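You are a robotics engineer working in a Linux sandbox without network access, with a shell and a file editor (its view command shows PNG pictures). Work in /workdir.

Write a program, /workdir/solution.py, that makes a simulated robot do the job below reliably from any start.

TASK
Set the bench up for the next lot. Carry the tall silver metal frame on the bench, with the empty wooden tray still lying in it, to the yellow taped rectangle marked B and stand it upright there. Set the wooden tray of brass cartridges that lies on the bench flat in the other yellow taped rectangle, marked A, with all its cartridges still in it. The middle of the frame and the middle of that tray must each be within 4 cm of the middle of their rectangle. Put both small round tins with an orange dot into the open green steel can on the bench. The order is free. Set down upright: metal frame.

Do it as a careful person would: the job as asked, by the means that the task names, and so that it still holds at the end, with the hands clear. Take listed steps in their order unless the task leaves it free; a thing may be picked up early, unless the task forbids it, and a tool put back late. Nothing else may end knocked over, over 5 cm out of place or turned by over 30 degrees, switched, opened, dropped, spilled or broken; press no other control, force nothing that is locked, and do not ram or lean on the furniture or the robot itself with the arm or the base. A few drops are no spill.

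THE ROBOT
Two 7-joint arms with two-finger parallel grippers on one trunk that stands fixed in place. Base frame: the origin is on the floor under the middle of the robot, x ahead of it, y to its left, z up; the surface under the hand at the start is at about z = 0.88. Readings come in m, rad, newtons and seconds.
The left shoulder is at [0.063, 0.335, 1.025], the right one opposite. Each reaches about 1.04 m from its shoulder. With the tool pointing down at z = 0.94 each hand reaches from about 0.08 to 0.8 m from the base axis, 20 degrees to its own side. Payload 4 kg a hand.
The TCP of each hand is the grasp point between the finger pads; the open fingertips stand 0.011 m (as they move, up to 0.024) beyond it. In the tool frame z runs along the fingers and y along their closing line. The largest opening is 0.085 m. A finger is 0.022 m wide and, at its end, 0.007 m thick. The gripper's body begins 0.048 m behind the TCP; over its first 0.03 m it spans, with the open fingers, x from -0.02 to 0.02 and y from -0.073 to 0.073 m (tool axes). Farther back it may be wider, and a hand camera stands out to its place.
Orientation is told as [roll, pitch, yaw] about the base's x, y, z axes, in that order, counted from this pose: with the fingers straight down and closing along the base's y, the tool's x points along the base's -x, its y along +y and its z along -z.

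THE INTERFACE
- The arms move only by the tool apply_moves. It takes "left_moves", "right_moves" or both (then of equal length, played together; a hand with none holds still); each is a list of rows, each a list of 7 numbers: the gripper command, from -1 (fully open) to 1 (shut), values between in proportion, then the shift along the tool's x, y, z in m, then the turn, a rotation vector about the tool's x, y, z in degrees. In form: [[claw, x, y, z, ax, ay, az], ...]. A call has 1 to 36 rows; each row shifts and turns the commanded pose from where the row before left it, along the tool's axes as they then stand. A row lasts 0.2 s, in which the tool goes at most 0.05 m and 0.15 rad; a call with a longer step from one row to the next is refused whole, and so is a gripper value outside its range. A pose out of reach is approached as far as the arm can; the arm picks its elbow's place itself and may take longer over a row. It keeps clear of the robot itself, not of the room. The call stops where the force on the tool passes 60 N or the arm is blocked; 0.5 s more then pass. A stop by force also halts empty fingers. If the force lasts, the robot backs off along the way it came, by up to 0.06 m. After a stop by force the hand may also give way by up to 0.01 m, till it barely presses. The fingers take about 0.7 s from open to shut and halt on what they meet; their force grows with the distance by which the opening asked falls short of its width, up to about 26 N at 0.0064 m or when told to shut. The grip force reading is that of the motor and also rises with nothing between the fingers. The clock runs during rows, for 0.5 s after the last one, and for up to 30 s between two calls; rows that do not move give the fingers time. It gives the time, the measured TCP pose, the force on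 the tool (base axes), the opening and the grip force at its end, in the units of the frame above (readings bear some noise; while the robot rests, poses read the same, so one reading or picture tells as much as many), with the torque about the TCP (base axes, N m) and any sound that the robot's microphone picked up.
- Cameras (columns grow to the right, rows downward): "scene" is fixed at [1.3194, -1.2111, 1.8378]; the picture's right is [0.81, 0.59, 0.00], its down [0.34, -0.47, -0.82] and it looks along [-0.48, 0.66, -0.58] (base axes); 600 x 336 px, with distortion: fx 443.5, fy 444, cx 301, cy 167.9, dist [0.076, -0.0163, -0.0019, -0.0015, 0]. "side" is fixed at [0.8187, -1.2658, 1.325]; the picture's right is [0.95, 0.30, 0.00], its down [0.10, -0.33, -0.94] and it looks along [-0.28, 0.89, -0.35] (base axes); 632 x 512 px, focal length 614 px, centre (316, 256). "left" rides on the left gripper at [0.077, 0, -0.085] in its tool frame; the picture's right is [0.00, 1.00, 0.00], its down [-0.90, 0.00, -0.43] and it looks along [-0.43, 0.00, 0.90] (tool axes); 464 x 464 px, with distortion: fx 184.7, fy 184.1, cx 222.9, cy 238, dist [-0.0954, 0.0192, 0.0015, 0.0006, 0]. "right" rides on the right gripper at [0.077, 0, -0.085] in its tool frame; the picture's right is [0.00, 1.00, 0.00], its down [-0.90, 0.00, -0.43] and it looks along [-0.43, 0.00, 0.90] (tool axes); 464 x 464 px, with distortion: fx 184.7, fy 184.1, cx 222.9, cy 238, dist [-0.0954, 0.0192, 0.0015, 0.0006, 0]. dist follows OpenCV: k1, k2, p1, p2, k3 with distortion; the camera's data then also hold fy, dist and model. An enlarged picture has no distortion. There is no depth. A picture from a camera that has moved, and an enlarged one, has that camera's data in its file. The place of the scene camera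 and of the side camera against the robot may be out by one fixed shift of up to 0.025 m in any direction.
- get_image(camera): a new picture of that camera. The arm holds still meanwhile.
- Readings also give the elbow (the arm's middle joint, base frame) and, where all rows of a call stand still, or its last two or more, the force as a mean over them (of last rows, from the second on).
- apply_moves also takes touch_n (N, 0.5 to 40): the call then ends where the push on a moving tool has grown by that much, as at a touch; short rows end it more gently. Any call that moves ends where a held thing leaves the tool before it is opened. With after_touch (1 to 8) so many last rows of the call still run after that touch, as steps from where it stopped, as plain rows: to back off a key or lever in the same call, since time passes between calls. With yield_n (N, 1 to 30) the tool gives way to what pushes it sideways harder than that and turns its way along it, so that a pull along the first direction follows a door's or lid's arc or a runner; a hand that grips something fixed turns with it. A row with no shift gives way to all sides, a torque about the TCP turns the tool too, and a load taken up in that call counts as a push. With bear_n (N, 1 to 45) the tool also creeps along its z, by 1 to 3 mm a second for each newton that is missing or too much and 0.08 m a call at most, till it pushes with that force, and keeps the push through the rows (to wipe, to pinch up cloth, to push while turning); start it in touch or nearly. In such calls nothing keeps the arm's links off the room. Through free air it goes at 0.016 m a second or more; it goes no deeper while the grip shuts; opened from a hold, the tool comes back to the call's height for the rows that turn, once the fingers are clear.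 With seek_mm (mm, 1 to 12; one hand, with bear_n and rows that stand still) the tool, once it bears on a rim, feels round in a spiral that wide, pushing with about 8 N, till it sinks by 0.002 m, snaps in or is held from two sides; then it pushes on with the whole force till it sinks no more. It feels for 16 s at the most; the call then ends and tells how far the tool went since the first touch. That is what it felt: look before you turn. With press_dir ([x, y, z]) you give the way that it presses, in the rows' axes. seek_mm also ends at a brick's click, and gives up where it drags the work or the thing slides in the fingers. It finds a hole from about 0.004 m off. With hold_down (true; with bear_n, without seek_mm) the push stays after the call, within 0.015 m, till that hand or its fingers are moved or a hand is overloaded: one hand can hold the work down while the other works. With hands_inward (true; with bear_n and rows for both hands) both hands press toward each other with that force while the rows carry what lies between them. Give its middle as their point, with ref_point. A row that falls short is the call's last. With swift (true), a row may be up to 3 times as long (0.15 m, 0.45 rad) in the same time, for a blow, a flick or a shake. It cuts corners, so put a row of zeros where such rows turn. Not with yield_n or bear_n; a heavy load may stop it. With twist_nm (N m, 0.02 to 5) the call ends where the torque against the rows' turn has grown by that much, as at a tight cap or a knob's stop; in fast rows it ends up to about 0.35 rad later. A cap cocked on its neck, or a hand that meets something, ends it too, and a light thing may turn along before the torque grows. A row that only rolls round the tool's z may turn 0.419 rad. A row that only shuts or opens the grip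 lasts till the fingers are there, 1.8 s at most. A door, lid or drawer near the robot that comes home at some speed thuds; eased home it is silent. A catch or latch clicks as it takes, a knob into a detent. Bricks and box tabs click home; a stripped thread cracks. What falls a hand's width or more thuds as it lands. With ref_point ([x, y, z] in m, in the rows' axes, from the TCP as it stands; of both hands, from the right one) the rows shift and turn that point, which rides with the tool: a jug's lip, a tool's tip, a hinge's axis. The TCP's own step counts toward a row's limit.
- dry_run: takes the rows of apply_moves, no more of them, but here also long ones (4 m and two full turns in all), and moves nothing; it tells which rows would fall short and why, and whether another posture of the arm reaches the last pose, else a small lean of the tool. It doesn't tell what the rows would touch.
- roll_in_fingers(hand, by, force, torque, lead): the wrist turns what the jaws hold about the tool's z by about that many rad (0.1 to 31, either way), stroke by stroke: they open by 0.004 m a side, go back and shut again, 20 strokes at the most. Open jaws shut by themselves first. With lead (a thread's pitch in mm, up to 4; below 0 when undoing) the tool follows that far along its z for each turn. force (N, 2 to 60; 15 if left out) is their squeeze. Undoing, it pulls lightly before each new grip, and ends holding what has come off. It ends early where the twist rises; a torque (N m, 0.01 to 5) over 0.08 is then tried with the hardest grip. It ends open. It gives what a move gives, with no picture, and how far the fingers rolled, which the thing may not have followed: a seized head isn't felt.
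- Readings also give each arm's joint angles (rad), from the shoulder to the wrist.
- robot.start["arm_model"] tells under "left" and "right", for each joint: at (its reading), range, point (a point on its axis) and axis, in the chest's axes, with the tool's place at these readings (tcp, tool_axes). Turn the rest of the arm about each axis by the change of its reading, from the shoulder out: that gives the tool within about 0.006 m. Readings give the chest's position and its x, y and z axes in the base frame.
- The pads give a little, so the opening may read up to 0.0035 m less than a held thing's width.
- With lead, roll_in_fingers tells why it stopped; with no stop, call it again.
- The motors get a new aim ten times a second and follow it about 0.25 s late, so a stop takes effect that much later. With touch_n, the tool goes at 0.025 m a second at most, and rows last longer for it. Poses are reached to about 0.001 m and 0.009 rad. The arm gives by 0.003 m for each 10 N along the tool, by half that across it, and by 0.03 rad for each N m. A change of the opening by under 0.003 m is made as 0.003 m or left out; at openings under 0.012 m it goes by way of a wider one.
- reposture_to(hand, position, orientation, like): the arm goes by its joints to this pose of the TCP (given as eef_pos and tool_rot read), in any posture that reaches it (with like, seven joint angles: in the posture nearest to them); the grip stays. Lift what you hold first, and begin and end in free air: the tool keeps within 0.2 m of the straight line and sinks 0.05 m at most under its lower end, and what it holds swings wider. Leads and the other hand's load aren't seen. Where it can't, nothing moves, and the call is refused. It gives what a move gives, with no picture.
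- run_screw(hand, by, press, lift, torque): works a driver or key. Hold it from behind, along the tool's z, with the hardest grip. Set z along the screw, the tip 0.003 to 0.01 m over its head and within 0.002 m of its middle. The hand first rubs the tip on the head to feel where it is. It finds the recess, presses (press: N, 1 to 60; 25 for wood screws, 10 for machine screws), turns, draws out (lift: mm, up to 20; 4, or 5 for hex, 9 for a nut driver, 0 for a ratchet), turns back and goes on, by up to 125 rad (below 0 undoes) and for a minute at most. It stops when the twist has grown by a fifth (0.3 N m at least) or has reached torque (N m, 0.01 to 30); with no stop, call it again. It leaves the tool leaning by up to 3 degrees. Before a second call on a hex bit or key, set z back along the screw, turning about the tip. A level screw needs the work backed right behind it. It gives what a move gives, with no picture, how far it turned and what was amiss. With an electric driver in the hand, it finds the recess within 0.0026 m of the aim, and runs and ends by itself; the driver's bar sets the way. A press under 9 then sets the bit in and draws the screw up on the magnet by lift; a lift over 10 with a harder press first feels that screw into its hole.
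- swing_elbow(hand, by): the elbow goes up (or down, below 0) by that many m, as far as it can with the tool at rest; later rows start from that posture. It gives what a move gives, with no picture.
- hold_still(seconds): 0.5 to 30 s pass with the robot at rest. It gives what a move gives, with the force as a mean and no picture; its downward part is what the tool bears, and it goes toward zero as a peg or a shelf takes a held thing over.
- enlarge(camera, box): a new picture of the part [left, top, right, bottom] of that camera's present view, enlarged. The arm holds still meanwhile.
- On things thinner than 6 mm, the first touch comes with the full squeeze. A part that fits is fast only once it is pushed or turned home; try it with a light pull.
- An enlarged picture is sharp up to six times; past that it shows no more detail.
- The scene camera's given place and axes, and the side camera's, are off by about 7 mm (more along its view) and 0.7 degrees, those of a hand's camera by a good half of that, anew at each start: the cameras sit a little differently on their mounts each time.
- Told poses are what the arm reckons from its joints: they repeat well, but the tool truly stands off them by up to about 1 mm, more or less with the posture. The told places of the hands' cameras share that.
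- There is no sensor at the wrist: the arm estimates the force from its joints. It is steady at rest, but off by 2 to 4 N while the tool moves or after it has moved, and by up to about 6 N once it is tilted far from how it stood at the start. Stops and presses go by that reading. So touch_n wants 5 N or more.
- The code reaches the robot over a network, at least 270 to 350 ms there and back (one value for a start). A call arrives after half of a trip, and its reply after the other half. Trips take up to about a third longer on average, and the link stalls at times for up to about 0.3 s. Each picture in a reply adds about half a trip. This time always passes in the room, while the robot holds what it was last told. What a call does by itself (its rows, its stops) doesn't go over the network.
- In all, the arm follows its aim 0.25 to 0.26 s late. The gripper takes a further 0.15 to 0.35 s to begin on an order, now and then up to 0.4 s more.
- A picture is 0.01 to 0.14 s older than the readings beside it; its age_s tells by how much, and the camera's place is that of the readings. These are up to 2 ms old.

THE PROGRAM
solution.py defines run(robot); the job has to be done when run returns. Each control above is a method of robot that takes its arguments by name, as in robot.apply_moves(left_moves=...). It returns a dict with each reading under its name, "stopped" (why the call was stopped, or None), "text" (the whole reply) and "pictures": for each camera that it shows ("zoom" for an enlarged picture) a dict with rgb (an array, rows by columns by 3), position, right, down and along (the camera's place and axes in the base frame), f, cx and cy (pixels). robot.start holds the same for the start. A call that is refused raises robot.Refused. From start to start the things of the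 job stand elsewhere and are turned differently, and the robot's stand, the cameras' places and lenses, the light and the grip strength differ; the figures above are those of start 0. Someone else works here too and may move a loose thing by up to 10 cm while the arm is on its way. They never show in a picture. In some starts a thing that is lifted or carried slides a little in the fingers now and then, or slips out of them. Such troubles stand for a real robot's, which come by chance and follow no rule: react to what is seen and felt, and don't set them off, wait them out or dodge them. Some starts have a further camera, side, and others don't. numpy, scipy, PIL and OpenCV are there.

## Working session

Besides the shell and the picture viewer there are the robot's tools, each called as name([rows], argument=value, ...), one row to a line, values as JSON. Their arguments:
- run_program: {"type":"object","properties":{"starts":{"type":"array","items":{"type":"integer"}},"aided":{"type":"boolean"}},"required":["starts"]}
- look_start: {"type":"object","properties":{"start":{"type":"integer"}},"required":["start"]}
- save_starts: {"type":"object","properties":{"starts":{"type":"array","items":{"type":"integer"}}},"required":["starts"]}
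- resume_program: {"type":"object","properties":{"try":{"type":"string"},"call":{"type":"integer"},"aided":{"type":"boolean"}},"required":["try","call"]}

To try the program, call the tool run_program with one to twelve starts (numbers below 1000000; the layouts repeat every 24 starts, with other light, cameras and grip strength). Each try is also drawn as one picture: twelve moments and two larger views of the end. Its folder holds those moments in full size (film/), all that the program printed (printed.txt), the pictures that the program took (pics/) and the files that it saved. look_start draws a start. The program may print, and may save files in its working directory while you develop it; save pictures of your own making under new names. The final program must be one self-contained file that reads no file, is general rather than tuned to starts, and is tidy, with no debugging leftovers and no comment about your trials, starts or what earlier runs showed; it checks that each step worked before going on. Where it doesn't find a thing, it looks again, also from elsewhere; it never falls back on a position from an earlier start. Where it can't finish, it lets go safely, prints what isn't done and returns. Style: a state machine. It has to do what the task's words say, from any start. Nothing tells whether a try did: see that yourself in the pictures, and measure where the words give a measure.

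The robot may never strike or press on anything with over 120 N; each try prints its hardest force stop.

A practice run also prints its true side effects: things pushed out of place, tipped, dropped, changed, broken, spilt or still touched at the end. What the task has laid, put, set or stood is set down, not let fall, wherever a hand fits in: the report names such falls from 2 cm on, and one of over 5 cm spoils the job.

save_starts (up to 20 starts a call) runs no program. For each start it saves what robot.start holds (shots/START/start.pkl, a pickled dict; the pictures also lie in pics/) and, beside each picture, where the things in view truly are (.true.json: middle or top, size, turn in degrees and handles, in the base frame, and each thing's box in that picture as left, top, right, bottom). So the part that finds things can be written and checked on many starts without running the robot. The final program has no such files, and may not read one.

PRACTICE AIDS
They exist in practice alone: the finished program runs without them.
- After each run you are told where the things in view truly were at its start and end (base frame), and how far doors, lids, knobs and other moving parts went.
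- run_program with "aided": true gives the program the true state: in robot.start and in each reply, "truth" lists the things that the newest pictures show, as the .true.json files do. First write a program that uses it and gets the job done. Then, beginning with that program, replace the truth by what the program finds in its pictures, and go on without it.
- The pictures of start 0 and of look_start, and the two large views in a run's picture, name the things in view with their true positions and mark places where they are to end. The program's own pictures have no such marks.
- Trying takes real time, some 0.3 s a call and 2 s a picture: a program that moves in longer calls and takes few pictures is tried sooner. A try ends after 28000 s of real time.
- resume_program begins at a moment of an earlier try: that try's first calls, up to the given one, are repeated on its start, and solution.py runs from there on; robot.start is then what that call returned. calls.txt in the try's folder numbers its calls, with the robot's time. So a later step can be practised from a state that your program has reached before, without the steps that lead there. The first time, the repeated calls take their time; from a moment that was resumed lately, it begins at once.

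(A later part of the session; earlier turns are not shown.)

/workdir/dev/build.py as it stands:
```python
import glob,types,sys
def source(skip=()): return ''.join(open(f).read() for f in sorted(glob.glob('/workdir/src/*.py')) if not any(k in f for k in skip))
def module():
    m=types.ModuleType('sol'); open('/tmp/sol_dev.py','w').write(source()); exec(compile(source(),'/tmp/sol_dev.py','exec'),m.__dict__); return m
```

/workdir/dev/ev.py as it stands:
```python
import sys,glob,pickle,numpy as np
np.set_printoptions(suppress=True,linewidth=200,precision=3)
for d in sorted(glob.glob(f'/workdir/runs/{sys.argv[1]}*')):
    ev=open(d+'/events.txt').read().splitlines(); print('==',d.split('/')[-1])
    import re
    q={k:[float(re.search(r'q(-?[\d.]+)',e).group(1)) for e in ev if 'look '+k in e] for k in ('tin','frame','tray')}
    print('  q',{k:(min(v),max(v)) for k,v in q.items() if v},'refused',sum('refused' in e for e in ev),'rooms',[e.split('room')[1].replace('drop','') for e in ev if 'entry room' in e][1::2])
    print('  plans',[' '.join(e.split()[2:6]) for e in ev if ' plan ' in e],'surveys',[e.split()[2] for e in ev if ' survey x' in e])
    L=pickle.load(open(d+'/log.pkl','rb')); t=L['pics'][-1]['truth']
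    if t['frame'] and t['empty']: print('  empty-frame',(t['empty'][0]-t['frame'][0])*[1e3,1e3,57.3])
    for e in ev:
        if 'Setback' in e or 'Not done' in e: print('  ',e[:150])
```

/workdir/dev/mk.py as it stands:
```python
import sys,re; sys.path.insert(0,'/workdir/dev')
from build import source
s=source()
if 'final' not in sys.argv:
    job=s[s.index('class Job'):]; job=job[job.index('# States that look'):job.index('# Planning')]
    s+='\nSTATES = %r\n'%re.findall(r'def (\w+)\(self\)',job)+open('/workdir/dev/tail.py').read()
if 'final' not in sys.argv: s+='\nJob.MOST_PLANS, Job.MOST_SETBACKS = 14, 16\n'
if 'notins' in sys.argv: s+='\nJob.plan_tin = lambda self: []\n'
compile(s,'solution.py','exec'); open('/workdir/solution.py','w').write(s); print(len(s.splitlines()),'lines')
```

run_program(starts=[132,133,134,135,136,137,138,139,140,141,142,143])

```text
start 132: the program ran to its end; ended at 366 s after 159 calls; force stops 0; side effects: none; picture: runs/035_start132/film.png
truly, at the start (base frame, m): metal frame middle [0.537, -0.095, 1.045], turned -54.0 degrees; taped spot B top [0.85, 0.07, 0.88], turned -90.0 degrees; part-filled wooden tray middle [0.664, -0.56, 0.893], turned 117.0 degrees; taped spot A top [0.85, -0.2, 0.88], turned -90.0 degrees; orange-dot desiccant tin middle [0.622, 0.419, 0.887], turned 116.0 degrees; orange-dot desiccant tin middle [0.445, 0.448, 0.887], turned 133.0 degrees; empty wooden tray middle [0.537, -0.095, 0.897], turned -54.0 degrees
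truly, at the end (base frame, m): metal frame middle [0.852, 0.067, 1.045], turned -70.0 degrees; taped spot B top [0.85, 0.07, 0.88], turned -90.0 degrees; part-filled wooden tray middle [0.853, -0.2, 0.893], turned 90.0 degrees; taped spot A top [0.85, -0.2, 0.88], turned -90.0 degrees; orange-dot desiccant tin middle [0.859, 0.29, 0.891], turned 43.0 degrees; lot 2208 steel can top [0.85, 0.31, 0.883], turned 90.0 degrees; orange-dot desiccant tin middle [0.798, 0.29, 0.891], turned 125.0 degrees
truly, parts that move: can lid turns from 0 (shut) to 103 (open) degrees: 103 at the start, 103 to 103 on the way, 103 at the end; can latch turns from 0 (shut) to 70 (open) degrees: -0 at the start, -0 to -0 on the way, -0 at the end; bench scale tare button slides from 0 (shut) to 2 (open) mm: -0 at the start, -0 to -0 on the way, -0 at the end; left bench drawer slides from 0 (shut) to 360 (open) mm: 0 at the start, 0 to 0 on the way, 0 at the end; right bench drawer slides from 0 (shut) to 360 (open) mm: 0 at the start, 0 to 0 on the way, 0 at the end
@159 The bench is set up.
real 463 cpu 46

start 133: the program ran to its end; ended at 447 s after 197 calls; force stops 0; side effects: none; picture: runs/035_start133/film.png
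truly, at the start (base frame, m): metal frame middle [0.425, 0.117, 1.045], turned -133.0 degrees; taped spot B top [0.8, 0.12, 0.88], turned -90.0 degrees; part-filled wooden tray middle [0.59, -0.437, 0.893], turned 180.0 degrees; taped spot A top [0.8, -0.15, 0.88], turned -90.0 degrees; orange-dot desiccant tin middle [0.4, 0.416, 0.887], turned 106.0 degrees; lot 2208 steel can top [0.786, 0.342, 0.883], turned 85.0 degrees; orange-dot desiccant tin middle [0.486, 0.594, 0.887], turned -3.0 degrees; empty wooden tray middle [0.425, 0.117, 0.897], turned -133.0 degrees
truly, at the end (base frame, m): metal frame middle [0.799, 0.123, 1.045], turned -110.0 degrees; taped spot B top [0.8, 0.12, 0.88], turned -90.0 degrees; part-filled wooden tray middle [0.801, -0.146, 0.893], turned 90.0 degrees; taped spot A top [0.8, -0.15, 0.88], turned -90.0 degrees; orange-dot desiccant tin middle [0.791, 0.324, 0.891], turned 117.0 degrees; lot 2208 steel can top [0.786, 0.342, 0.883], turned 85.0 degrees; orange-dot desiccant tin middle [0.735, 0.328, 0.891], turned -24.0 degrees
truly, parts that move: can latch turns from 0 (shut) to 70 (open) degrees: -0 at the start, -0 to -0 on the way, -0 at the end; bench scale tare button slides from 0 (shut) to 2 (open) mm: -0 at the start, -0 to -0 on the way, -0 at the end; can lid turns from 0 (shut) to 103 (open) degrees: 103 at the start, 103 to 103 on the way, 103 at the end; left bench drawer slides from 0 (shut) to 360 (open) mm: 0 at the start, 0 to 0 on the way, 0 at the end
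@197 The bench is set up.
real 582 cpu 71

start 134: the program ran to its end; ended at 368 s after 154 calls; force stops 0; side effects: none; picture: runs/035_start134/film.png
truly, at the start (base frame, m): metal frame middle [0.448, -0.08, 1.045], turned 164.0 degrees; taped spot B top [0.8, 0.12, 0.88], turned -90.0 degrees; part-filled wooden tray middle [0.666, -0.47, 0.893], turned 59.0 degrees; taped spot A top [0.8, -0.15, 0.88], turned -90.0 degrees; orange-dot desiccant tin middle [0.434, 0.213, 0.887], turned 178.0 degrees; lot 2208 steel can top [0.8, 0.36, 0.883], turned 90.0 degrees; orange-dot desiccant tin middle [0.433, 0.493, 0.887], turned -113.0 degrees; empty wooden tray middle [0.448, -0.08, 0.897], turned 164.0 degrees
truly, at the end (base frame, m): metal frame middle [0.792, 0.119, 1.045], turned 115.0 degrees; taped spot B top [0.8, 0.12, 0.88], turned -90.0 degrees; part-filled wooden tray middle [0.801, -0.152, 0.893], turned 90.0 degrees; taped spot A top [0.8, -0.15, 0.88], turned -90.0 degrees; orange-dot desiccant tin middle [0.805, 0.338, 0.891], turned -146.0 degrees; lot 2208 steel can top [0.8, 0.36, 0.883], turned 90.0 degrees; orange-dot desiccant tin middle [0.745, 0.339, 0.891], turned -121.0 degrees
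truly, parts that move: can lid turns from 0 (shut) to 103 (open) degrees: 103 at the start, 103 to 103 on the way, 103 at the end; can latch turns from 0 (shut) to 70 (open) degrees: -0 at the start, -0 to -0 on the way, -0 at the end; bench scale tare button slides from 0 (shut) to 2 (open) mm: -0 at the start, -0 to -0 on the way, -0 at the end; left bench drawer slides from 0 (shut) to 360 (open) mm: 0 at the start, 0 to 0 on the way, 0 at the end; counter zero button slides from 0 (shut) to 4 (open) mm: -0 at the start, -0 to -0 on the way, -0 at the end; reset button slides from 0 (shut) to 4 (open) mm: -0 at the start, -0 to -0 on the way, -0 at the end; emergency stop slides from 0 (shut) to 8 (open) mm: 0 at the start, 0 to 0 on the way, 0 at the end; tray belt direction switch turns from -45 (shut) to 45 (open) degrees: -45 at the start, -45 to -45 on the way, -45 at the end
@154 The bench is set up.
real 446 cpu 47

start 135: the program ran to its end; ended at 418 s after 195 calls; force stops 0; side effects: none; picture: runs/035_start135/film.png
truly, at the start (base frame, m): metal frame middle [0.402, -0.192, 1.045], turned -37.0 degrees; taped spot B top [0.75, 0.02, 0.88], turned -90.0 degrees; part-filled wooden tray middle [0.465, -0.504, 0.893], turned -121.0 degrees; taped spot A top [0.75, -0.25, 0.88], turned -90.0 degrees; orange-dot desiccant tin middle [0.337, 0.012, 0.887], turned -34.0 degrees; lot 2208 steel can top [0.75, 0.26, 0.883], turned 90.0 degrees; orange-dot desiccant tin middle [0.478, 0.136, 0.887], turned -87.0 degrees; empty wooden tray middle [0.402, -0.192, 0.897], turned -37.0 degrees; brass cartridge middle [0.391, -0.459, 0.893], turned -29.0 degrees; brass cartridge middle [0.373, -0.448, 0.893], turned -29.0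 degrees
truly, at the end (base frame, m): metal frame middle [0.748, 0.024, 1.045], turned -57.0 degrees; taped spot B top [0.75, 0.02, 0.88], turned -90.0 degrees; part-filled wooden tray middle [0.744, -0.25, 0.893], turned -92.0 degrees; taped spot A top [0.75, -0.25, 0.88], turned -90.0 degrees; orange-dot desiccant tin middle [0.745, 0.24, 0.891], turned 42.0 degrees; lot 2208 steel can top [0.75, 0.26, 0.883], turned 90.0 degrees; orange-dot desiccant tin middle [0.688, 0.24, 0.891], turned -57.0 degrees
truly, parts that move: bench scale tare button slides from 0 (shut) to 2 (open) mm: -0 at the start, -0 to -0 on the way, -0 at the end; can lid turns from 0 (shut) to 103 (open) degrees: 103 at the start, 103 to 103 on the way, 103 at the end; can latch turns from 0 (shut) to 70 (open) degrees: -0 at the start, -0 to -0 on the way, -0 at the end; left bench drawer slides from 0 (shut) to 360 (open) mm: 0 at the start, 0 to 0 on the way, 0 at the end
@195 The bench is set up.
real 484 cpu 50

start 136: the program ran to its end; ended at 490 s after 221 calls; force stops 0; side effects: none; picture: runs/035_start136/film.png
truly, at the start (base frame, m): metal frame middle [0.455, -0.157, 1.045], turned 84.0 degrees; taped spot B top [0.8, 0.07, 0.88], turned -90.0 degrees; part-filled wooden tray middle [0.467, -0.571, 0.893], turned 158.0 degrees; taped spot A top [0.8, -0.2, 0.88], turned -90.0 degrees; orange-dot desiccant tin middle [0.48, 0.164, 0.887], turned -131.0 degrees; lot 2208 steel can top [0.737, 0.279, 0.883], turned -83.0 degrees; orange-dot desiccant tin middle [0.547, 0.484, 0.887], turned -110.0 degrees; can lid middle [0.548, 0.255, 1.209], turned to 103.0 degrees (shut 0.0, open 103.0); can latch middle [0.556, 0.256, 1.372],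 turned to -0.0 degrees (shut 0.0, open 70.0); empty wooden tray middle [0.455, -0.157, 0.897], turned 84.0 degrees
truly, at the end (base frame, m): metal frame middle [0.8, 0.069, 1.045], turned 118.0 degrees; taped spot B top [0.8, 0.07, 0.88], turned -90.0 degrees; part-filled wooden tray middle [0.802, -0.2, 0.893], turned 90.0 degrees; taped spot A top [0.8, -0.2, 0.88], turned -90.0 degrees; orange-dot desiccant tin middle [0.778, 0.264, 0.891], turned -110.0 degrees; lot 2208 steel can top [0.737, 0.279, 0.883], turned -83.0 degrees; orange-dot desiccant tin middle [0.719, 0.253, 0.891], turned -108.0 degrees; can latch middle [0.556, 0.256, 1.372], turned to -0.0 degrees (shut 0.0, open 70.0); can lid middle [0.548, 0.255, 1.209], turned to 103.0 degrees (shut 0.0, open 103.0)
truly, parts that move: can lid turns from 0 (shut) to 103 (open) degrees: 103 at the start, 103 to 103 on the way, 103 at the end; can latch turns from 0 (shut) to 70 (open) degrees: -0 at the start, -0 to -0 on the way, -0 at the end; bench scale tare button slides from 0 (shut) to 2 (open) mm: -0 at the start, -0 to -0 on the way, -0 at the end; left bench drawer slides from 0 (shut) to 360 (open) mm: 0 at the start, 0 to 0 on the way, 0 at the end; right bench drawer slides from 0 (shut) to 360 (open) mm: 0 at the start, 0 to 0 on the way, 0 at the end
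@221 The bench is set up.
real 590 cpu 79

start 137: the program ran to its end; ended at 452 s after 200 calls; force stops 0; side effects: none; picture: runs/035_start137/film.png
truly, at the start (base frame, m): metal frame middle [0.441, -0.105, 1.045], turned 1.0 degrees; taped spot B top [0.75, 0.07, 0.88], turned -90.0 degrees; part-filled wooden tray middle [0.419, -0.582, 0.893], turned -91.0 degrees; taped spot A top [0.75, -0.2, 0.88], turned -90.0 degrees; orange-dot desiccant tin middle [0.475, 0.09, 0.887], turned 129.0 degrees; orange-dot desiccant tin middle [0.472, 0.408, 0.887], turned -1.0 degrees; empty wooden tray middle [0.441, -0.105, 0.897], turned 1.0 degrees
truly, at the end (base frame, m): metal frame middle [0.75, 0.057, 1.045], turned 64.0 degrees; taped spot B top [0.75, 0.07, 0.88], turned -90.0 degrees; part-filled wooden tray middle [0.751, -0.195, 0.893], turned -91.0 degrees; taped spot A top [0.75, -0.2, 0.88], turned -90.0 degrees; orange-dot desiccant tin middle [0.814, 0.242, 0.891], turned 151.0 degrees; lot 2208 steel can top [0.808, 0.264, 0.883], turned 88.0 degrees; orange-dot desiccant tin middle [0.754, 0.244, 0.891], turned -13.0 degrees
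truly, parts that move: can latch turns from 0 (shut) to 70 (open) degrees: -0 at the start, -0 to -0 on the way, -0 at the end; can lid turns from 0 (shut) to 103 (open) degrees: 103 at the start, 103 to 103 on the way, 103 at the end; bench scale tare button slides from 0 (shut) to 2 (open) mm: -0 at the start, -0 to -0 on the way, -0 at the end; left bench drawer slides from 0 (shut) to 360 (open) mm: 0 at the start, 0 to 0 on the way, 0 at the end
@200 The bench is set up.
real 633 cpu 81

start 138: the program ran to its end; ended at 414 s after 185 calls; force stops 0; side effects: none; picture: runs/035_start138/film.png
truly, at the start (base frame, m): metal frame middle [0.627, 0.074, 1.045], turned -175.0 degrees; taped spot B top [0.85, 0.07, 0.88], turned -90.0 degrees; part-filled wooden tray middle [0.716, -0.564, 0.893], turned -5.0 degrees; taped spot A top [0.85, -0.2, 0.88], turned -90.0 degrees; orange-dot desiccant tin middle [0.466, 0.059, 0.887], turned 166.0 degrees; lot 2208 steel can top [0.85, 0.31, 0.883], turned 90.0 degrees; orange-dot desiccant tin middle [0.603, 0.456, 0.887], turned 94.0 degrees
truly, at the end (base frame, m): metal frame middle [0.849, 0.072, 1.045], turned -131.0 degrees; taped spot B top [0.85, 0.07, 0.88], turned -90.0 degrees; part-filled wooden tray middle [0.849, -0.201, 0.893], turned 90.0 degrees; taped spot A top [0.85, -0.2, 0.88], turned -90.0 degrees; orange-dot desiccant tin middle [0.856, 0.289, 0.891], turned -86.0 degrees; lot 2208 steel can top [0.85, 0.31, 0.883], turned 90.0 degrees; orange-dot desiccant tin middle [0.797, 0.29, 0.891], turned 64.0 degrees
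truly, parts that move: bench scale tare button slides from 0 (shut) to 2 (open) mm: -0 at the start, -0 to -0 on the way, -0 at the end; left bench drawer slides from 0 (shut) to 360 (open) mm: 0 at the start, 0 to 0 on the way, 0 at the end; can lid turns from 0 (shut) to 103 (open) degrees: 103 at the start, 103 to 103 on the way, 103 at the end; can latch turns from 0 (shut) to 70 (open) degrees: -0 at the start, -0 to -0 on the way, -0 at the end; right bench drawer slides from 0 (shut) to 360 (open) mm: 0 at the start, 0 to 0 on the way, 0 at the end
@33 Setback in bring_tin: stopped in row 8 (left hand): the held thing left the tool; the commanded pose is now th
@185 The bench is set up.
real 535 cpu 61

start 139: the program ran to its end; ended at 500 s after 210 calls; force stops 0; side effects: none; picture: runs/035_start139/film.png
truly, at the start (base frame, m): metal frame middle [0.49, -0.019, 1.045], turned -134.0 degrees; taped spot B top [0.8, 0.07, 0.88], turned -90.0 degrees; part-filled wooden tray middle [0.594, -0.608, 0.893], turned -100.0 degrees; taped spot A top [0.8, -0.2, 0.88], turned -90.0 degrees; orange-dot desiccant tin middle [0.476, 0.182, 0.887], turned 29.0 degrees; orange-dot desiccant tin middle [0.524, 0.283, 0.887], turned 178.0 degrees; can lid middle [0.66, 0.304, 1.209], turned to 103.0 degrees (shut 0.0, open 103.0); can latch middle [0.668, 0.303, 1.372], turned to -0.0 degrees (shut 0.0, open 70.0); empty wooden tray middle [0.49, -0.019, 0.897], turned -134.0 degrees
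truly, at the end (base frame, m): metal frame middle [0.804, 0.056, 1.045], turned 116.0 degrees; taped spot B top [0.8, 0.07, 0.88], turned -90.0 degrees; part-filled wooden tray middle [0.8, -0.195, 0.893], turned -91.0 degrees; taped spot A top [0.8, -0.2, 0.88], turned -90.0 degrees; orange-dot desiccant tin middle [0.801, 0.334, 0.905], turned 19.0 degrees; orange-dot desiccant tin middle [0.806, 0.337, 0.891], turned 157.0 degrees; can latch middle [0.668, 0.303, 1.372], turned to -0.0 degrees (shut 0.0, open 70.0); can lid middle [0.66, 0.304, 1.209], turned to 103.0 degrees (shut 0.0, open 103.0)
truly, parts that move: can lid turns from 0 (shut) to 103 (open) degrees: 103 at the start, 103 to 103 on the way, 103 at the end; can latch turns from 0 (shut) to 70 (open) degrees: -0 at the start, -0 to -0 on the way, -0 at the end; bench scale tare button slides from 0 (shut) to 2 (open) mm: -0 at the start, -0 to -0 on the way, -0 at the end; left bench drawer slides from 0 (shut) to 360 (open) mm: 0 at the start, 0 to 0 on the way, 0 at the end; reset button slides from 0 (shut) to 4 (open) mm: -0 at the start, -0 to -0 on the way, -0 at the end; tray belt start button slides from 0 (shut) to 4 (open) mm: -0 at the start, -0 to -0 on the way, -0 at the end; spray bottle trigger turns from 0 (shut) to 20 (open) degrees: -0 at the start, -0 to -0 on the way, -0 at the end; right bench drawer slides from 0 (shut) to 360 (open) mm: 0 at the start, 0 to 0 on the way, 0 at the end
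@210 The bench is set up.
real 638 cpu 72

start 140: the program ran to its end; ended at 546 s after 247 calls; force stops 0; side effects: orange-dot desiccant tin was let fall 3 cm into its place; picture: runs/035_start140/film.png
truly, at the start (base frame, m): metal frame middle [0.641, 0.088, 1.045], turned 9.0 degrees; taped spot B top [0.85, 0.07, 0.88], turned -90.0 degrees; part-filled wooden tray middle [0.706, -0.588, 0.893], turned -166.0 degrees; taped spot A top [0.85, -0.2, 0.88], turned -90.0 degrees; orange-dot desiccant tin middle [0.445, 0.003, 0.887], turned -118.0 degrees; orange-dot desiccant tin middle [0.512, 0.37, 0.887], turned -127.0 degrees
truly, at the end (base frame, m): metal frame middle [0.843, 0.049, 1.045], turned -74.0 degrees; taped spot B top [0.85, 0.07, 0.88], turned -90.0 degrees; part-filled wooden tray middle [0.85, -0.201, 0.893], turned -90.0 degrees; taped spot A top [0.85, -0.2, 0.88], turned -90.0 degrees; orange-dot desiccant tin middle [0.991, 0.275, 0.905], turned -59.0 degrees; orange-dot desiccant tin middle [0.999, 0.271, 0.891], turned -149.0 degrees
truly, parts that move: bench scale tare button slides from 0 (shut) to 2 (open) mm: -0 at the start, -0 to -0 on the way, -0 at the end; can lid turns from 0 (shut) to 103 (open) degrees: 103 at the start, 103 to 103 on the way, 103 at the end; can latch turns from 0 (shut) to 70 (open) degrees: -0 at the start, -0 to -0 on the way, -0 at the end; left bench drawer slides from 0 (shut) to 360 (open) mm: 0 at the start, 0 to 0 on the way, 0 at the end; right bench drawer slides from 0 (shut) to 360 (open) mm: 0 at the start, 0 to 0 on the way, 0 at the end; tray belt start button slides from 0 (shut) to 4 (open) mm: -0 at the start, -0 to -0 on the way, -0 at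 the end; blue belt start button slides from 0 (shut) to 4 (open) mm: -0 at the start, -0 to -0 on the way, -0 at the end; reset button slides from 0 (shut) to 4 (open) mm: -0 at the start, -0 to -0 on the way, -0 at the end
@70 Setback in bring_tin: stopped (left hand): the held thing left the tool; the commanded pose is now the measure
@93 Setback in grasp: the jaws are 0.000 m apart, so they do not hold the tin
@247 The bench is set up.
real 641 cpu 79

start 141: the program ran to its end; ended at 468 s after 199 calls; force stops 0; side effects: none; picture: runs/035_start141/film.png
truly, at the start (base frame, m): metal frame middle [0.44, -0.225, 1.045], turned 116.0 degrees; taped spot B top [0.8, 0.07, 0.88], turned -90.0 degrees; part-filled wooden tray middle [0.762, -0.412, 0.893], turned -92.0 degrees; taped spot A top [0.8, -0.2, 0.88], turned -90.0 degrees; orange-dot desiccant tin middle [0.518, 0.105, 0.887], turned 155.0 degrees; lot 2208 steel can top [0.782, 0.278, 0.883], turned 84.0 degrees; orange-dot desiccant tin middle [0.574, 0.188, 0.887], turned 3.0 degrees; empty wooden tray middle [0.44, -0.225, 0.897], turned 116.0 degrees
truly, at the end (base frame, m): metal frame middle [0.802, 0.078, 1.045], turned 76.0 degrees; taped spot B top [0.8, 0.07, 0.88], turned -90.0 degrees; part-filled wooden tray middle [0.801, -0.197, 0.893], turned -90.0 degrees; taped spot A top [0.8, -0.2, 0.88], turned -90.0 degrees; orange-dot desiccant tin middle [0.725, 0.266, 0.891], turned -161.0 degrees; lot 2208 steel can top [0.782, 0.278, 0.883], turned 84.0 degrees; orange-dot desiccant tin middle [0.779, 0.292, 0.891], turned 136.0 degrees
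truly, parts that move: can latch turns from 0 (shut) to 70 (open) degrees: -0 at the start, -0 to -0 on the way, -0 at the end; can lid turns from 0 (shut) to 103 (open) degrees: 103 at the start, 103 to 103 on the way, 103 at the end; bench scale tare button slides from 0 (shut) to 2 (open) mm: -0 at the start, -0 to -0 on the way, -0 at the end; left bench drawer slides from 0 (shut) to 360 (open) mm: 0 at the start, 0 to 0 on the way, 0 at the end
@199 The bench is set up.
real 651 cpu 90

start 142: the program ran to its end; ended at 414 s after 191 calls; force stops 0; side effects: none; picture: runs/035_start142/film.png
truly, at the start (base frame, m): metal frame middle [0.458, 0.061, 1.045], turned 68.0 degrees; taped spot B top [0.8, 0.07, 0.88], turned -90.0 degrees; part-filled wooden tray middle [0.537, -0.315, 0.893], turned -29.0 degrees; taped spot A top [0.8, -0.2, 0.88], turned -90.0 degrees; orange-dot desiccant tin middle [0.562, 0.238, 0.887], turned 90.0 degrees; orange-dot desiccant tin middle [0.501, 0.546, 0.887], turned 148.0 degrees; empty wooden tray middle [0.458, 0.061, 0.897], turned 68.0 degrees; brass cartridge middle [0.578, -0.239, 0.893], turned 64.0 degrees; brass cartridge middle [0.558, -0.277, 0.893], turned 64.0 degrees
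truly, at the end (base frame, m): metal frame middle [0.804, 0.07, 1.045], turned 116.0 degrees; taped spot B top [0.8, 0.07, 0.88], turned -90.0 degrees; part-filled wooden tray middle [0.8, -0.198, 0.893], turned -90.0 degrees; taped spot A top [0.8, -0.2, 0.88], turned -90.0 degrees; orange-dot desiccant tin middle [0.803, 0.29, 0.891], turned 109.0 degrees; lot 2208 steel can top [0.8, 0.31, 0.883], turned 90.0 degrees; orange-dot desiccant tin middle [0.743, 0.292, 0.891], turned 125.0 degrees
truly, parts that move: bench scale tare button slides from 0 (shut) to 2 (open) mm: -0 at the start, -0 to -0 on the way, -0 at the end; left bench drawer slides from 0 (shut) to 360 (open) mm: 0 at the start, 0 to 0 on the way, 0 at the end; can lid turns from 0 (shut) to 103 (open) degrees: 103 at the start, 103 to 103 on the way, 103 at the end; can latch turns from 0 (shut) to 70 (open) degrees: -0 at the start, -0 to -0 on the way, -0 at the end
@191 The bench is set up.
real 554 cpu 57

start 143: the program ran to its end; ended at 533 s after 239 calls; force stops 0; side effects: none; picture: runs/035_start143/film.png
truly, at the start (base frame, m): metal frame middle [0.519, -0.111, 1.045], turned 174.0 degrees; taped spot B top [0.75, 0.07, 0.88], turned -90.0 degrees; part-filled wooden tray middle [0.569, -0.568, 0.893], turned 91.0 degrees; taped spot A top [0.75, -0.2, 0.88], turned -90.0 degrees; orange-dot desiccant tin middle [0.482, 0.166, 0.887], turned 61.0 degrees; orange-dot desiccant tin middle [0.367, 0.378, 0.887], turned -21.0 degrees; empty wooden tray middle [0.519, -0.111, 0.897], turned 174.0 degrees
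truly, at the end (base frame, m): metal frame middle [0.754, 0.05, 1.045], turned 125.0 degrees; taped spot B top [0.75, 0.07, 0.88], turned -90.0 degrees; part-filled wooden tray middle [0.75, -0.202, 0.893], turned 90.0 degrees; taped spot A top [0.75, -0.2, 0.88], turned -90.0 degrees; orange-dot desiccant tin middle [0.791, 0.26, 0.891], turned 86.0 degrees; lot 2208 steel can top [0.849, 0.278, 0.883], turned 89.0 degrees; orange-dot desiccant tin middle [0.851, 0.26, 0.891], turned 49.0 degrees
truly, parts that move: bench scale tare button slides from 0 (shut) to 2 (open) mm: -0 at the start, -0 to -0 on the way, -0 at the end; can lid turns from 0 (shut) to 103 (open) degrees: 103 at the start, 103 to 103 on the way, 103 at the end; left bench drawer slides from 0 (shut) to 360 (open) mm: 0 at the start, 0 to 0 on the way, 0 at the end; can latch turns from 0 (shut) to 70 (open) degrees: -0 at the start, -0 to -0 on the way, -0 at the end; right bench drawer slides from 0 (shut) to 360 (open) mm: 0 at the start, 0 to 0 on the way, 0 at the end; reset button slides from 0 (shut) to 4 (open) mm: -0 at the start, -0 to -0 on the way, -0 at the end
@65 bring_tin heard: thud
@65 Setback in bring_tin: stopped (left hand): the held thing left the tool; the commanded pose is now the measure
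@117 Setback in carry_frame: the hand does not bear the frame's weight
@239 The bench is set up.
real 635 cpu 78
```

```bash
cd /workdir && python3 dev/ev.py 035 2>&1 | tail -60; grep -c . v/r4.txt; grep FAIL v/r4.txt | head; ps aux | grep t_rand | head -3
```

```text
== 035_start132
  q {'tin': (0.68, 0.83), 'frame': (0.42, 0.52), 'tray': (0.67, 0.74)} refused 0 rooms [' [ 9. 31.]  0.011', ' [ 9. 33.]  0.014']
  plans ['tin 0.051 left 2.6', 'tin 0.051 left 3.2', 'frame 0.057 right 5.4', 'tray 0.0055 right 2.8'] surveys ['x1', 'x1', 'x1', 'x1', 'x1']
== 035_start133
  q {'tin': (0.61, 0.79), 'frame': (0.36, 0.52), 'tray': (0.73, 0.75)} refused 0 rooms [' [ 9. 43.]  0.011', ' [ 9. 47.]  0.013']
  plans ['tin 0.051 left 2.3', 'tin 0.051 left 2.8', 'frame 0.064 right 5.5', 'frame 0.057 left 4.5', 'tray 0.0055 right 3.3'] surveys ['x1', 'x1', 'x1', 'x1', 'x1', 'x1']
== 035_start134
  q {'tin': (0.69, 0.82), 'frame': (0.42, 0.45), 'tray': (0.68, 0.72)} refused 0 rooms [' [ 9. 28.]  0.010', ' [ 9. 31.]  0.013']
  plans ['tin 0.051 left 2.5', 'tin 0.051 left 2.1', 'frame 0.057 right 6.5', 'tray 0.0055 right 2.3'] surveys ['x1', 'x1', 'x1', 'x1', 'x1']
== 035_start135
  q {'tin': (0.73, 0.83), 'frame': (0.41, 0.46), 'tray': (0.68, 0.72)} refused 0 rooms [' [ 9. 31.]  0.010', ' [ 9. 33.]  0.011']
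  plans ['tin 0.051 left 1.9', 'tin 0.051 left 2.7', 'frame 0.057 right 5.6', 'tray 0.0055 right 2.9'] surveys ['x2', 'x2', 'x2', 'x1', 'x1']
== 035_start136
  q {'tin': (0.69, 0.84), 'frame': (0.39, 0.49), 'tray': (0.69, 0.73)} refused 0 rooms [' [10. 25.]  0.010', ' [10. 24.]  0.007']
  plans ['tin 0.051 left 2.5', 'tin 0.051 left 4.4', 'frame 0.064 left 6.1', 'frame 0.057 right 5.2', 'tray 0.0055 right 2.8'] surveys ['x1', 'x1', 'x1', 'x1', 'x2', 'x2']
== 035_start137
  q {'tin': (0.77, 0.84), 'frame': (0.35, 0.54), 'tray': (0.65, 0.67)} refused 0 rooms [' [ 9. 78.]  0.010', ' [ 9. 77.]  0.013']
  plans ['tin 0.051 left 2.3', 'tin 0.051 left 2.4', 'frame 0.064 right 6.8', 'frame 0.057 left 5.8', 'tray 0.0055 right 2.7'] surveys ['x1', 'x1', 'x1', 'x1', 'x1', 'x1']
== 035_start138
  q {'tin': (0.65, 0.82), 'frame': (0.4, 0.52), 'tray': (0.61, 0.7)} refused 0 rooms [' [ 9. 31.]  0.010', ' [ 9. 33.]  0.014']
  plans ['tin 0.051 left 2.3', 'tin 0.051 left 2.4', 'tin 0.051 left 3.4', 'frame 0.057 left 6.3', 'tray 0.0055 right 3.7'] surveys ['x1', 'x1', 'x1', 'x1', 'x1', 'x1']
   @33 Setback in bring_tin: stopped in row 8 (left hand): the held thing left the tool; the commanded pose is now the measured one
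== 035_start139
  q {'tin': (0.71, 0.81), 'frame': (0.32, 0.52), 'tray': (0.64, 0.67)} refused 0 rooms [' [-0.  0.]  0.031', ' [-0.  1.]  0.031']
  plans ['tin 0.051 left 3.0', 'tin 0.051 left 3.6', 'frame 0.064 right 6.3', 'frame 0.057 right 5.3', 'tray 0.0055 right 3.6'] surveys ['x1', 'x1', 'x1', 'x1', 'x1', 'x1']
== 035_start140
  q {'tin': (0.73, 0.84), 'frame': (0.34, 0.52), 'tray': (0.71, 0.75)} refused 0 rooms [' [ 0. 68.]  0.033', ' [ 0. 68.]  0.033', ' [ 1. 69.]  0.030']
  plans ['tin 0.051 left 3.1', 'tin 0.051 left 3.3', 'tin 0.051 left 4.3', 'tin 0.051 left 4.0', 'frame 0.064 left 6.2', 'frame 0.057 right 5.1', 'tray 0.0055 right 5.4'] surveys ['x1', 'x1', 'x1', 'x1', 'x1', 'x1', 'x1', 'x1']
   @70 Setback in bring_tin: stopped (left hand): the held thing left the tool; the commanded pose is now the measured one
   @93 Setback in grasp: the jaws are 0.000 m apart, so they do not hold the tin
== 035_start141
  q {'tin': (0.71, 0.82), 'frame': (0.37, 0.52), 'tray': (0.65, 0.67)} refused 0 rooms [' [ 9. 59.]  0.010', ' [ 8. 50.]  0.009']
  plans ['tin 0.051 left 2.1', 'tin 0.051 left 4.1', 'frame 0.064 right 6.8', 'frame 0.057 left 5.8', 'tray 0.0055 right 2.0'] surveys ['x1', 'x1', 'x1', 'x1', 'x1', 'x1']
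== 035_start142
  q {'tin': (0.58, 0.81), 'frame': (0.33, 0.54), 'tray': (0.61, 0.69)} refused 0 rooms [' [ 9. 28.]  0.010', ' [ 9. 31.]  0.012']
  plans ['tin 0.051 left 2.0', 'tin 0.051 left 2.7', 'frame 0.064 left 5.7', 'frame 0.057 right 4.6', 'tray 0.0055 right 3.5'] surveys ['x1', 'x1', 'x1', 'x1', 'x1', 'x1']
== 035_start143
  q {'tin': (0.69, 0.83), 'frame': (0.32, 0.56), 'tray': (0.69, 0.76)} refused 0 rooms [' [ 9. 58.]  0.010', ' [ 9. 60.]  0.014']
  plans ['tin 0.051 left 2.5', 'tin 0.051 left 3.0', 'tin 0.051 left 2.7', 'frame 0.064 right 6.9', 'frame 0.064 left 6.9', 'frame 0.057 right 5.9', 'tray 0.0055 right 1.9'] surveys ['x1', 'x1', 'x1', 'x1', 'x1', 'x1', 'x1', 'x1']
   @65 Setback in bring_tin: stopped (left hand): the held thing left the tool; the commanded pose is now the measured one
   @117 Setback in carry_frame: the hand does not bear the frame's weight
79
agent     9109  0.0  0.0   4320  2692 ?        S    11:45   0:00 grep t_rand
```

```bash
cd /workdir && wc -l src/*.py && cat src/80_job.py
```

```text
  209 src/10_base.py
  174 src/20_arm.py
  175 src/30_view.py
  277 src/40_find.py
  161 src/50_handling.py
   78 src/55_entry.py
  133 src/60_hand.py
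  166 src/70_scene.py
  356 src/80_job.py
 1729 total


# --------------------------------------------------------------------------------- the state machine

class Job:
    """Each state is a method that returns the next state; a Setback in any of them leads to `recover`."""

    # Postures high over the bench, alike for both arms. The first one shows nearly all of it.
    OVERLOOKS = np.array([(-0.05, -0.26, -0.26, 0.91, 0.07, 1.84, -0.18), (-0.7, -0.3, -0.1, 1.0, -0.1, 1.9, 0.8),
                          (0.3, -0.1, 0.0, 0.8, 0.2, 1.9, -0.9), (-0.5, 0.0, -0.1, 0.8, 0.3, 1.8, 0.9)])
    PARKED = np.array([-1.05, -0.26, -0.26, 0.91, 0.07, 1.84, -0.18])
    MOST_PLANS, MOST_SETBACKS = 24, 40
    TOUCH = 10                  # N, at which a guarded move ends
    BORNE = 12                  # N, the least that a hand feels of the frame's weight

    def __init__(self, robot):
        readings = dict(robot.start)
        self.robot, self.hands = robot, [Hand(robot, readings, name) for name in ("left", "right")]
        self.scene = Scene(self.hands)
        self.plan = None            # the piece of work under way
        self.place = None           # where its thing was last seen
        self.grip = None            # the tool's pose in the axes of the thing, while it holds it
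        self.way_out = []           # tool poses that lead the working hand back into free air
        self.entry_way = None       # postures that lead it into the can
        self.begun, self.failed = [], []        # plans
        self.can_searched = False

    def run(self):
        state, setbacks = self.calibrate, 0
        while state:
            try:
                state = state()
            except Setback as setback:
                print(f"Setback in {state.__name__}: {setback}")
                setbacks += 1
                state = self.recover if setbacks < self.MOST_SETBACKS else self.finish

    # States that look and decide

    def calibrate(self):
        """The open fingers show how each camera sits on its hand."""
        for hand in self.hands:
            self.travel(hand, self.OVERLOOKS[0])
            hand.mount_error = find_mount_error([self.robot.start["pictures"][hand.name], hand.picture()])
        return self.survey

    def survey(self):
        """Look the bench over, from further places as long as something is missing."""
        self.plan, scene = None, self.scene
        for count, overlook in enumerate(self.OVERLOOKS):
            for hand in self.hands:
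                self.travel(hand, overlook)
                hand.open_to(OPEN)
            if count == 0:
                scene.begin_survey()
            scene.update()
            if "tins" in scene.missing() and scene.lost_at is not None:
                if not self.can_searched and scene.can is not None:
                    return self.search_can
                scene.locate_upturned_tin()
            if not scene.missing():
                return self.choose
        return self.search_can if "tins" in scene.missing() and not self.can_searched and scene.can is not None else self.choose

    def search_can(self):
        """A tin that is nowhere on the bench may be in the can."""
        hand, scene = self.hand_for_can(), self.scene
        self.can_searched = True
        self.travel(self.other(hand), self.PARKED)
        for azimuth, along in product((0, 0.9, -0.9), (0, -0.1, 0.1)):
            target = apply(on_bench(scene.can), [[along, 0, 0]])[0] - 0.08 * heading(azimuth)
            posture = hand.viewpoint(target, list(product([azimuth], (-1.4, -1.2), (0.5, 0.42))), self.obstacles(hand))
            if posture is not None and "tins" in scene.missing():
                self.travel(hand, posture)
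                scene.note_tins_in_can(hand.look())
        return self.survey if scene.missing() else self.choose

    def choose(self):
        """No work is safe unless the tall things are known. The tins go first, while there is the most room round the can."""
        scene = self.scene
        _, frame, can = scene.known_places()
        if frame is None or can is None or len(self.begun) == self.MOST_PLANS:
            return self.finish
        if scene.tins and scene.can is not None and scene.measured_can is None:
            return self.measure_can
        for planner in (self.plan_tin, self.plan_frame, self.plan_tray):
            plans = planner()
            if plans:
                self.plan = plans[0]
                self.begun.append(self.plan)
                return self.approach
        return self.finish

    def measure_can(self):
        """The hand only just fits into the can, so look at it from close by and from two sides."""
        hand, views = self.hand_for_can(), []
        rim = on_bench(self.scene.can, CAN_RIM)[:3, 3]
        self.travel(self.other(hand), self.PARKED)
        for azimuths in ((0.9, 1.2, 0.6), (-0.1, -0.4, -0.7, 0.2)):
            posture = hand.viewpoint(rim, list(product(azimuths, (-0.7, -0.45), (0.38, 0.46))), self.obstacles(hand))
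            if posture is not None:
                self.travel(hand, posture)
                views.append(hand.look())
        if not self.scene.measure_can(views or self.scene.views, 0.35, pull=0):
            raise Setback("the can is not where the survey showed it")
        return self.choose

    # States that move things

    def approach(self):
        hand = self.plan.hand
        self.travel(self.other(hand), self.PARKED)
        hand.open_to(self.plan.style.opening)
        self.travel(hand, self.plan.posture)
        if self.plan.style is FRAME_CARRY:
            hand.set_elbow(self.plan.posture)
        return self.grasp

    def grasp(self):
        """Close in by stages, with a new look at the thing before each."""
        hand, style, option = self.plan.hand, self.plan.style, self.plan.option
        self.place = self.plan.start
        for shares in ((1, 0.55), (0.55, 0)):
            self.place = self.relocate(0.02)
            grip = on_bench(self.place) @ option.grip
            self.way_out = stood_off(grip, style, option.tilt, np.linspace(0, 1, 5))
            hand.follow(stood_off(grip, style, option.tilt, shares), touch_n=self.TOUCH)
        if style is not TIN_PICK:       # a tin that is not between the jaws shows in their width
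            self.relocate(0.008)
        hand.shut()
        self.check_hold()
        self.grip = option.grip
        return {"tin": self.bring_tin, "frame": self.carry_frame, "tray": self.slide_tray}[style.thing]

    def bring_tin(self):
        self.scene.tins = [tin for tin in self.scene.tins if tin is not self.plan.start]
        self.can_searched = False
        self.leave()
        self.check_hold()
        self.travel_with_tin(self.entry_way[0])
        return self.lower_tin

    def lower_tin(self):
        """Down into the can, let go just over its floor, and look on the way out that the tin lies there."""
        hand, scene = self.plan.hand, self.scene
        if not scene.measure_can([hand.look()], 0.22, pull=5):
            raise Setback("the can is not where it was measured")
        entry = self.can_entry(self.grip)
        self.entry_way = entry.refine(self.entry_way)
        path = hand.arm.tool(polyline(self.entry_way, 4))
        self.way_out = path[::-1]
        try:
            hand.follow(path, touch_n=self.TOUCH)
        except Touch:
            if entry.drop(hand.posture) > max(0.018, entry.drop(self.entry_way[-1]) + 0.005):
                raise
        self.check_hold()
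        hand.open_to(entry.RELEASE_WIDTH)
        self.grip, point, views = None, entry.tin_at(hand.posture), []
        for share in (0.5, 1):
            self.leave(share)
            views.append(hand.look())
        scene.note_release(views, point)
        return self.survey

    def return_tin(self):
        """Take a tin that cannot go into the can now back to where it lay."""
        hand = self.plan.hand
        self.leave()
        self.travel_with_tin(self.plan.posture)
        self.way_out = stood_off(on_bench(self.place) @ self.grip, TIN_PICK, 0, np.linspace(0, 1, 5))
        with suppress(Touch):
            hand.follow(self.way_out[::-1], touch_n=self.TOUCH)
        return self.let_go

    def carry_frame(self):
        """Lift the frame just clear of the bench, and feel after every short leg that the hand still bears it."""
        hand = self.plan.hand
        path = on_bench(course(self.place, self.plan.option), self.plan.style.lift) @ self.grip
        unloaded = hand.upward_force
        for count, target in enumerate(path):
            if count:
                hand.follow(target, 0.012, touch_n=1.5 * self.TOUCH)
            else:
                hand.follow(target, 0.005)
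            self.check_hold()
            if unloaded - hand.upward_force < self.BORNE:
                raise Setback("the hand does not bear the frame's weight")
        return self.put_down

    def slide_tray(self):
        """The tray is too heavy to be lifted by a wall, so it stays flat on the bench all the way."""
        self.plan.hand.follow(on_bench(course(self.place, self.plan.option)) @ self.grip, 0.01, touch_n=2 * self.TOUCH)
        self.check_hold()
        return self.put_down

    def put_down(self):
        """Lower the frame or the tray where it is, till the bench bears it."""
        hand, style = self.plan.hand, self.plan.style
        thing = hand.aim @ np.linalg.inv(self.grip)
        place = np.array([*thing[:2, 3], np.arctan2(thing[1, 0], thing[0, 0])])
        standing, self.grip = on_bench(place) @ self.grip, None
        self.way_out = stood_off(standing, style, self.plan.option.tilt, np.linspace(0, 1, 5))
        setattr(self.scene, style.thing, place)
        if style.lift and hand.holds(style):
            with suppress(Touch):
                hand.follow(pose([0, 0, -0.002]) @ standing, 0.004, touch_n=35)
        return self.let_go

    def let_go(self):
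        hand, style = self.plan.hand, self.plan.style
        self.grip = None
        if hand.claw == 1:
            hand.open_to(CanEntry.RELEASE_WIDTH if style is TIN_PICK else style.opening)
        self.leave()
        return self.survey

    # States that end things

    def recover(self):
        """Set down what is held and get clear; the survey then shows how things stand."""
        if self.plan is None:
            return self.survey
        self.failed.append(self.plan)
        if self.grip is None:
            return self.let_go
        if self.plan.style is not TIN_PICK:
            return self.put_down
        if self.plan.hand.holds(TIN_PICK):
            return self.return_tin
        self.scene.lost_at = np.array([*self.plan.hand.tool[:2, 3], 0])
        return self.let_go

    def finish(self):
        """What is still held now is lowered till something bears it."""
        for hand in self.hands:
            if hand.claw == 1:
                with suppress(Setback):
                    hand.follow(pose([0, 0, BENCH + 0.02 - hand.tool[2, 3]]) @ hand.tool, touch_n=self.TOUCH)
            with suppress(Setback):
                hand.open_to(OPEN)
        for text in self.scene.not_done():
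            print("Not done:", text)
        if not self.scene.not_done():
            print("The bench is set up.")

    # Planning

    def plans(self, hand, style, start, options, thing, onward=None):
        """Plans to move `thing` from `start`, where it stands or will stand. What has failed before counts against them."""
        obstacles = self.scene.obstacles(thing) + self.other(hand).arm.as_obstacles(self.PARKED)
        failed = [plan for plan in self.failed if plan.hand is hand and plan.style is style and apart(plan.start, start) < 0.015]
        return [plan._replace(cost=plan.cost + sum(likeness(plan, other) for other in failed))
                for plan in plan_handling(hand, style, start, options, obstacles, onward)]

    def plan_tin(self):
        """A grip that leads on smoothly into the can; the hand leans far only where it cannot reach the tin otherwise."""
        if self.scene.can is None or not self.scene.tins:
            return []
        hand = self.hand_for_can()
        self.entry_way = self.can_entry(tin_grip(0, 0)).search(hand.posture)
        for leans in np.radians([(0, 18), (36, 54)]):
            plans = by_cost(self.plans(hand, TIN_PICK, tin, tin_options(tin, leans), tin, self.entry_way[0])
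                            for tin in self.scene.tins)
            if plans:
                return plans
        return []

    def plan_frame(self):
        """Straight to B if a level hand can take the frame well as it stands; else first to where one can, or just nearer."""
        frame, spots = self.scene.frame, self.scene.spots
        if frame is None or not spots or self.scene.in_place(frame, "B"):
            return []

        def carries(start):
            return by_cost(self.plans(hand, FRAME_CARRY, start, frame_carry_options(start, spots["B"], hand.side), frame)
                           for hand in self.hands)

        def turns(*stands):
            return by_cost(self.plans(hand, FRAME_TURN, frame, frame_turn_options(frame, stand), frame)
                           for hand, stand in product(self.hands, stands))

        best = carries(frame)[:1]
        if best and best[0].cost < 7 + 2 * sum(plan.style is FRAME_TURN for plan in self.begun):
            return best
        for stand in frame_stands(frame, spots["B"]):
            onward = carries(stand)
            first = onward and turns(stand)
            if first:
                best = by_cost([best, [first[0]._replace(cost=onward[0].cost + 1)]])
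                if onward[0].cost < 6:
                    break
        return best or turns(*(frame - [0.1, aside, 0] for aside in (0, -0.05, 0.05) if frame[0] > 0.5))

    def plan_tray(self):
        """The jaws are canted only where they cannot reach the tray otherwise."""
        tray, spots = self.scene.tray, self.scene.spots
        if tray is None or not spots or self.scene.in_place(tray, "A"):
            return []
        for cant in (0, 0.2, 0.35):
            plans = by_cost(self.plans(hand, TRAY_SLIDE, tray, tray_options(tray, spots["A"], cant), tray) for hand in self.hands)
            if plans:
                return plans
        return []

    def can_entry(self, grip):
        scene = self.scene
        around = [box for box in scene.obstacles(scene.can) if distances(on_bench(scene.can, 0.2)[:3, 3], [box]) < 0.5]
        return CanEntry(self.hand_for_can().arm, scene.can, grip, around, scene.tins_in_can)

    # Steps that several states share

    def other(self, hand):
        return self.hands[hand is self.hands[0]]

    def hand_for_can(self):
        return self.hands[int(self.scene.can[1] < 0)]

    def obstacles(self, hand):
        other = self.other(hand)
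        return self.scene.obstacles() + other.arm.as_obstacles(other.posture)

    def travel(self, hand, posture):
        hand.travel(posture, self.obstacles(hand))

    def travel_with_tin(self, posture):
        """The tin stays over the bench all the way."""
        hand, nearest = self.plan.hand, min(0.4, self.place[0] - 0.02)
        hand.travel(posture, self.obstacles(hand), tin_spheres(self.grip), lambda points: points[:, 0] > nearest)
        self.check_hold()

    def leave(self, share=1.0):
        """Follow this share of what is left of the way out, from its point nearest to the tool."""
        if len(self.way_out):
            hand = self.plan.hand
            nearest = np.argmin(np.linalg.norm(self.way_out[:, :3, 3] - hand.tool[:3, 3], axis=1))
            last = nearest + int(share * (len(self.way_out) - 1 - nearest))
            hand.follow(self.way_out[nearest + 1:last + 1], 0.015)
            self.way_out = self.way_out[last:] if share < 1 else []

    def check_hold(self):
        hand, style = self.plan.hand, self.plan.style
        if not hand.holds(style):
            raise Setback(f"the jaws are {hand.width:.3f} m apart, so they do not hold the {style.thing}")

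    def relocate(self, reach):
        """Where the working hand's camera shows the thing, which must be within `reach` of where it was."""
        style = self.plan.style
        place, quality = style.fit(self.plan.hand.look(), self.place, reach)
        if quality < style.least_quality or apart(place, self.place) > reach + 0.004:
            raise Setback(f"the {style.thing} is not where it was seen before")
        return place


def run(robot):
    Job(robot).run()
```

```bash
cd /workdir && pkill -f t_rand.py; python3 dev/lint.py; python3 dev/mk.py final; wc -l solution.py; tail -5 solution.py; grep -n "open(\|pickle\|np.save\|imwrite\|truth" solution.py; cp solution.py old/final_v2.py; md5sum solution.py
```

```text
methods never used as attribute {'__init__'}
long lines []
[]
1729 lines
1729 solution.py
        return place


def run(robot):
    Job(robot).run()
37472613a197b0fd98709978b3b3f344  solution.py
```

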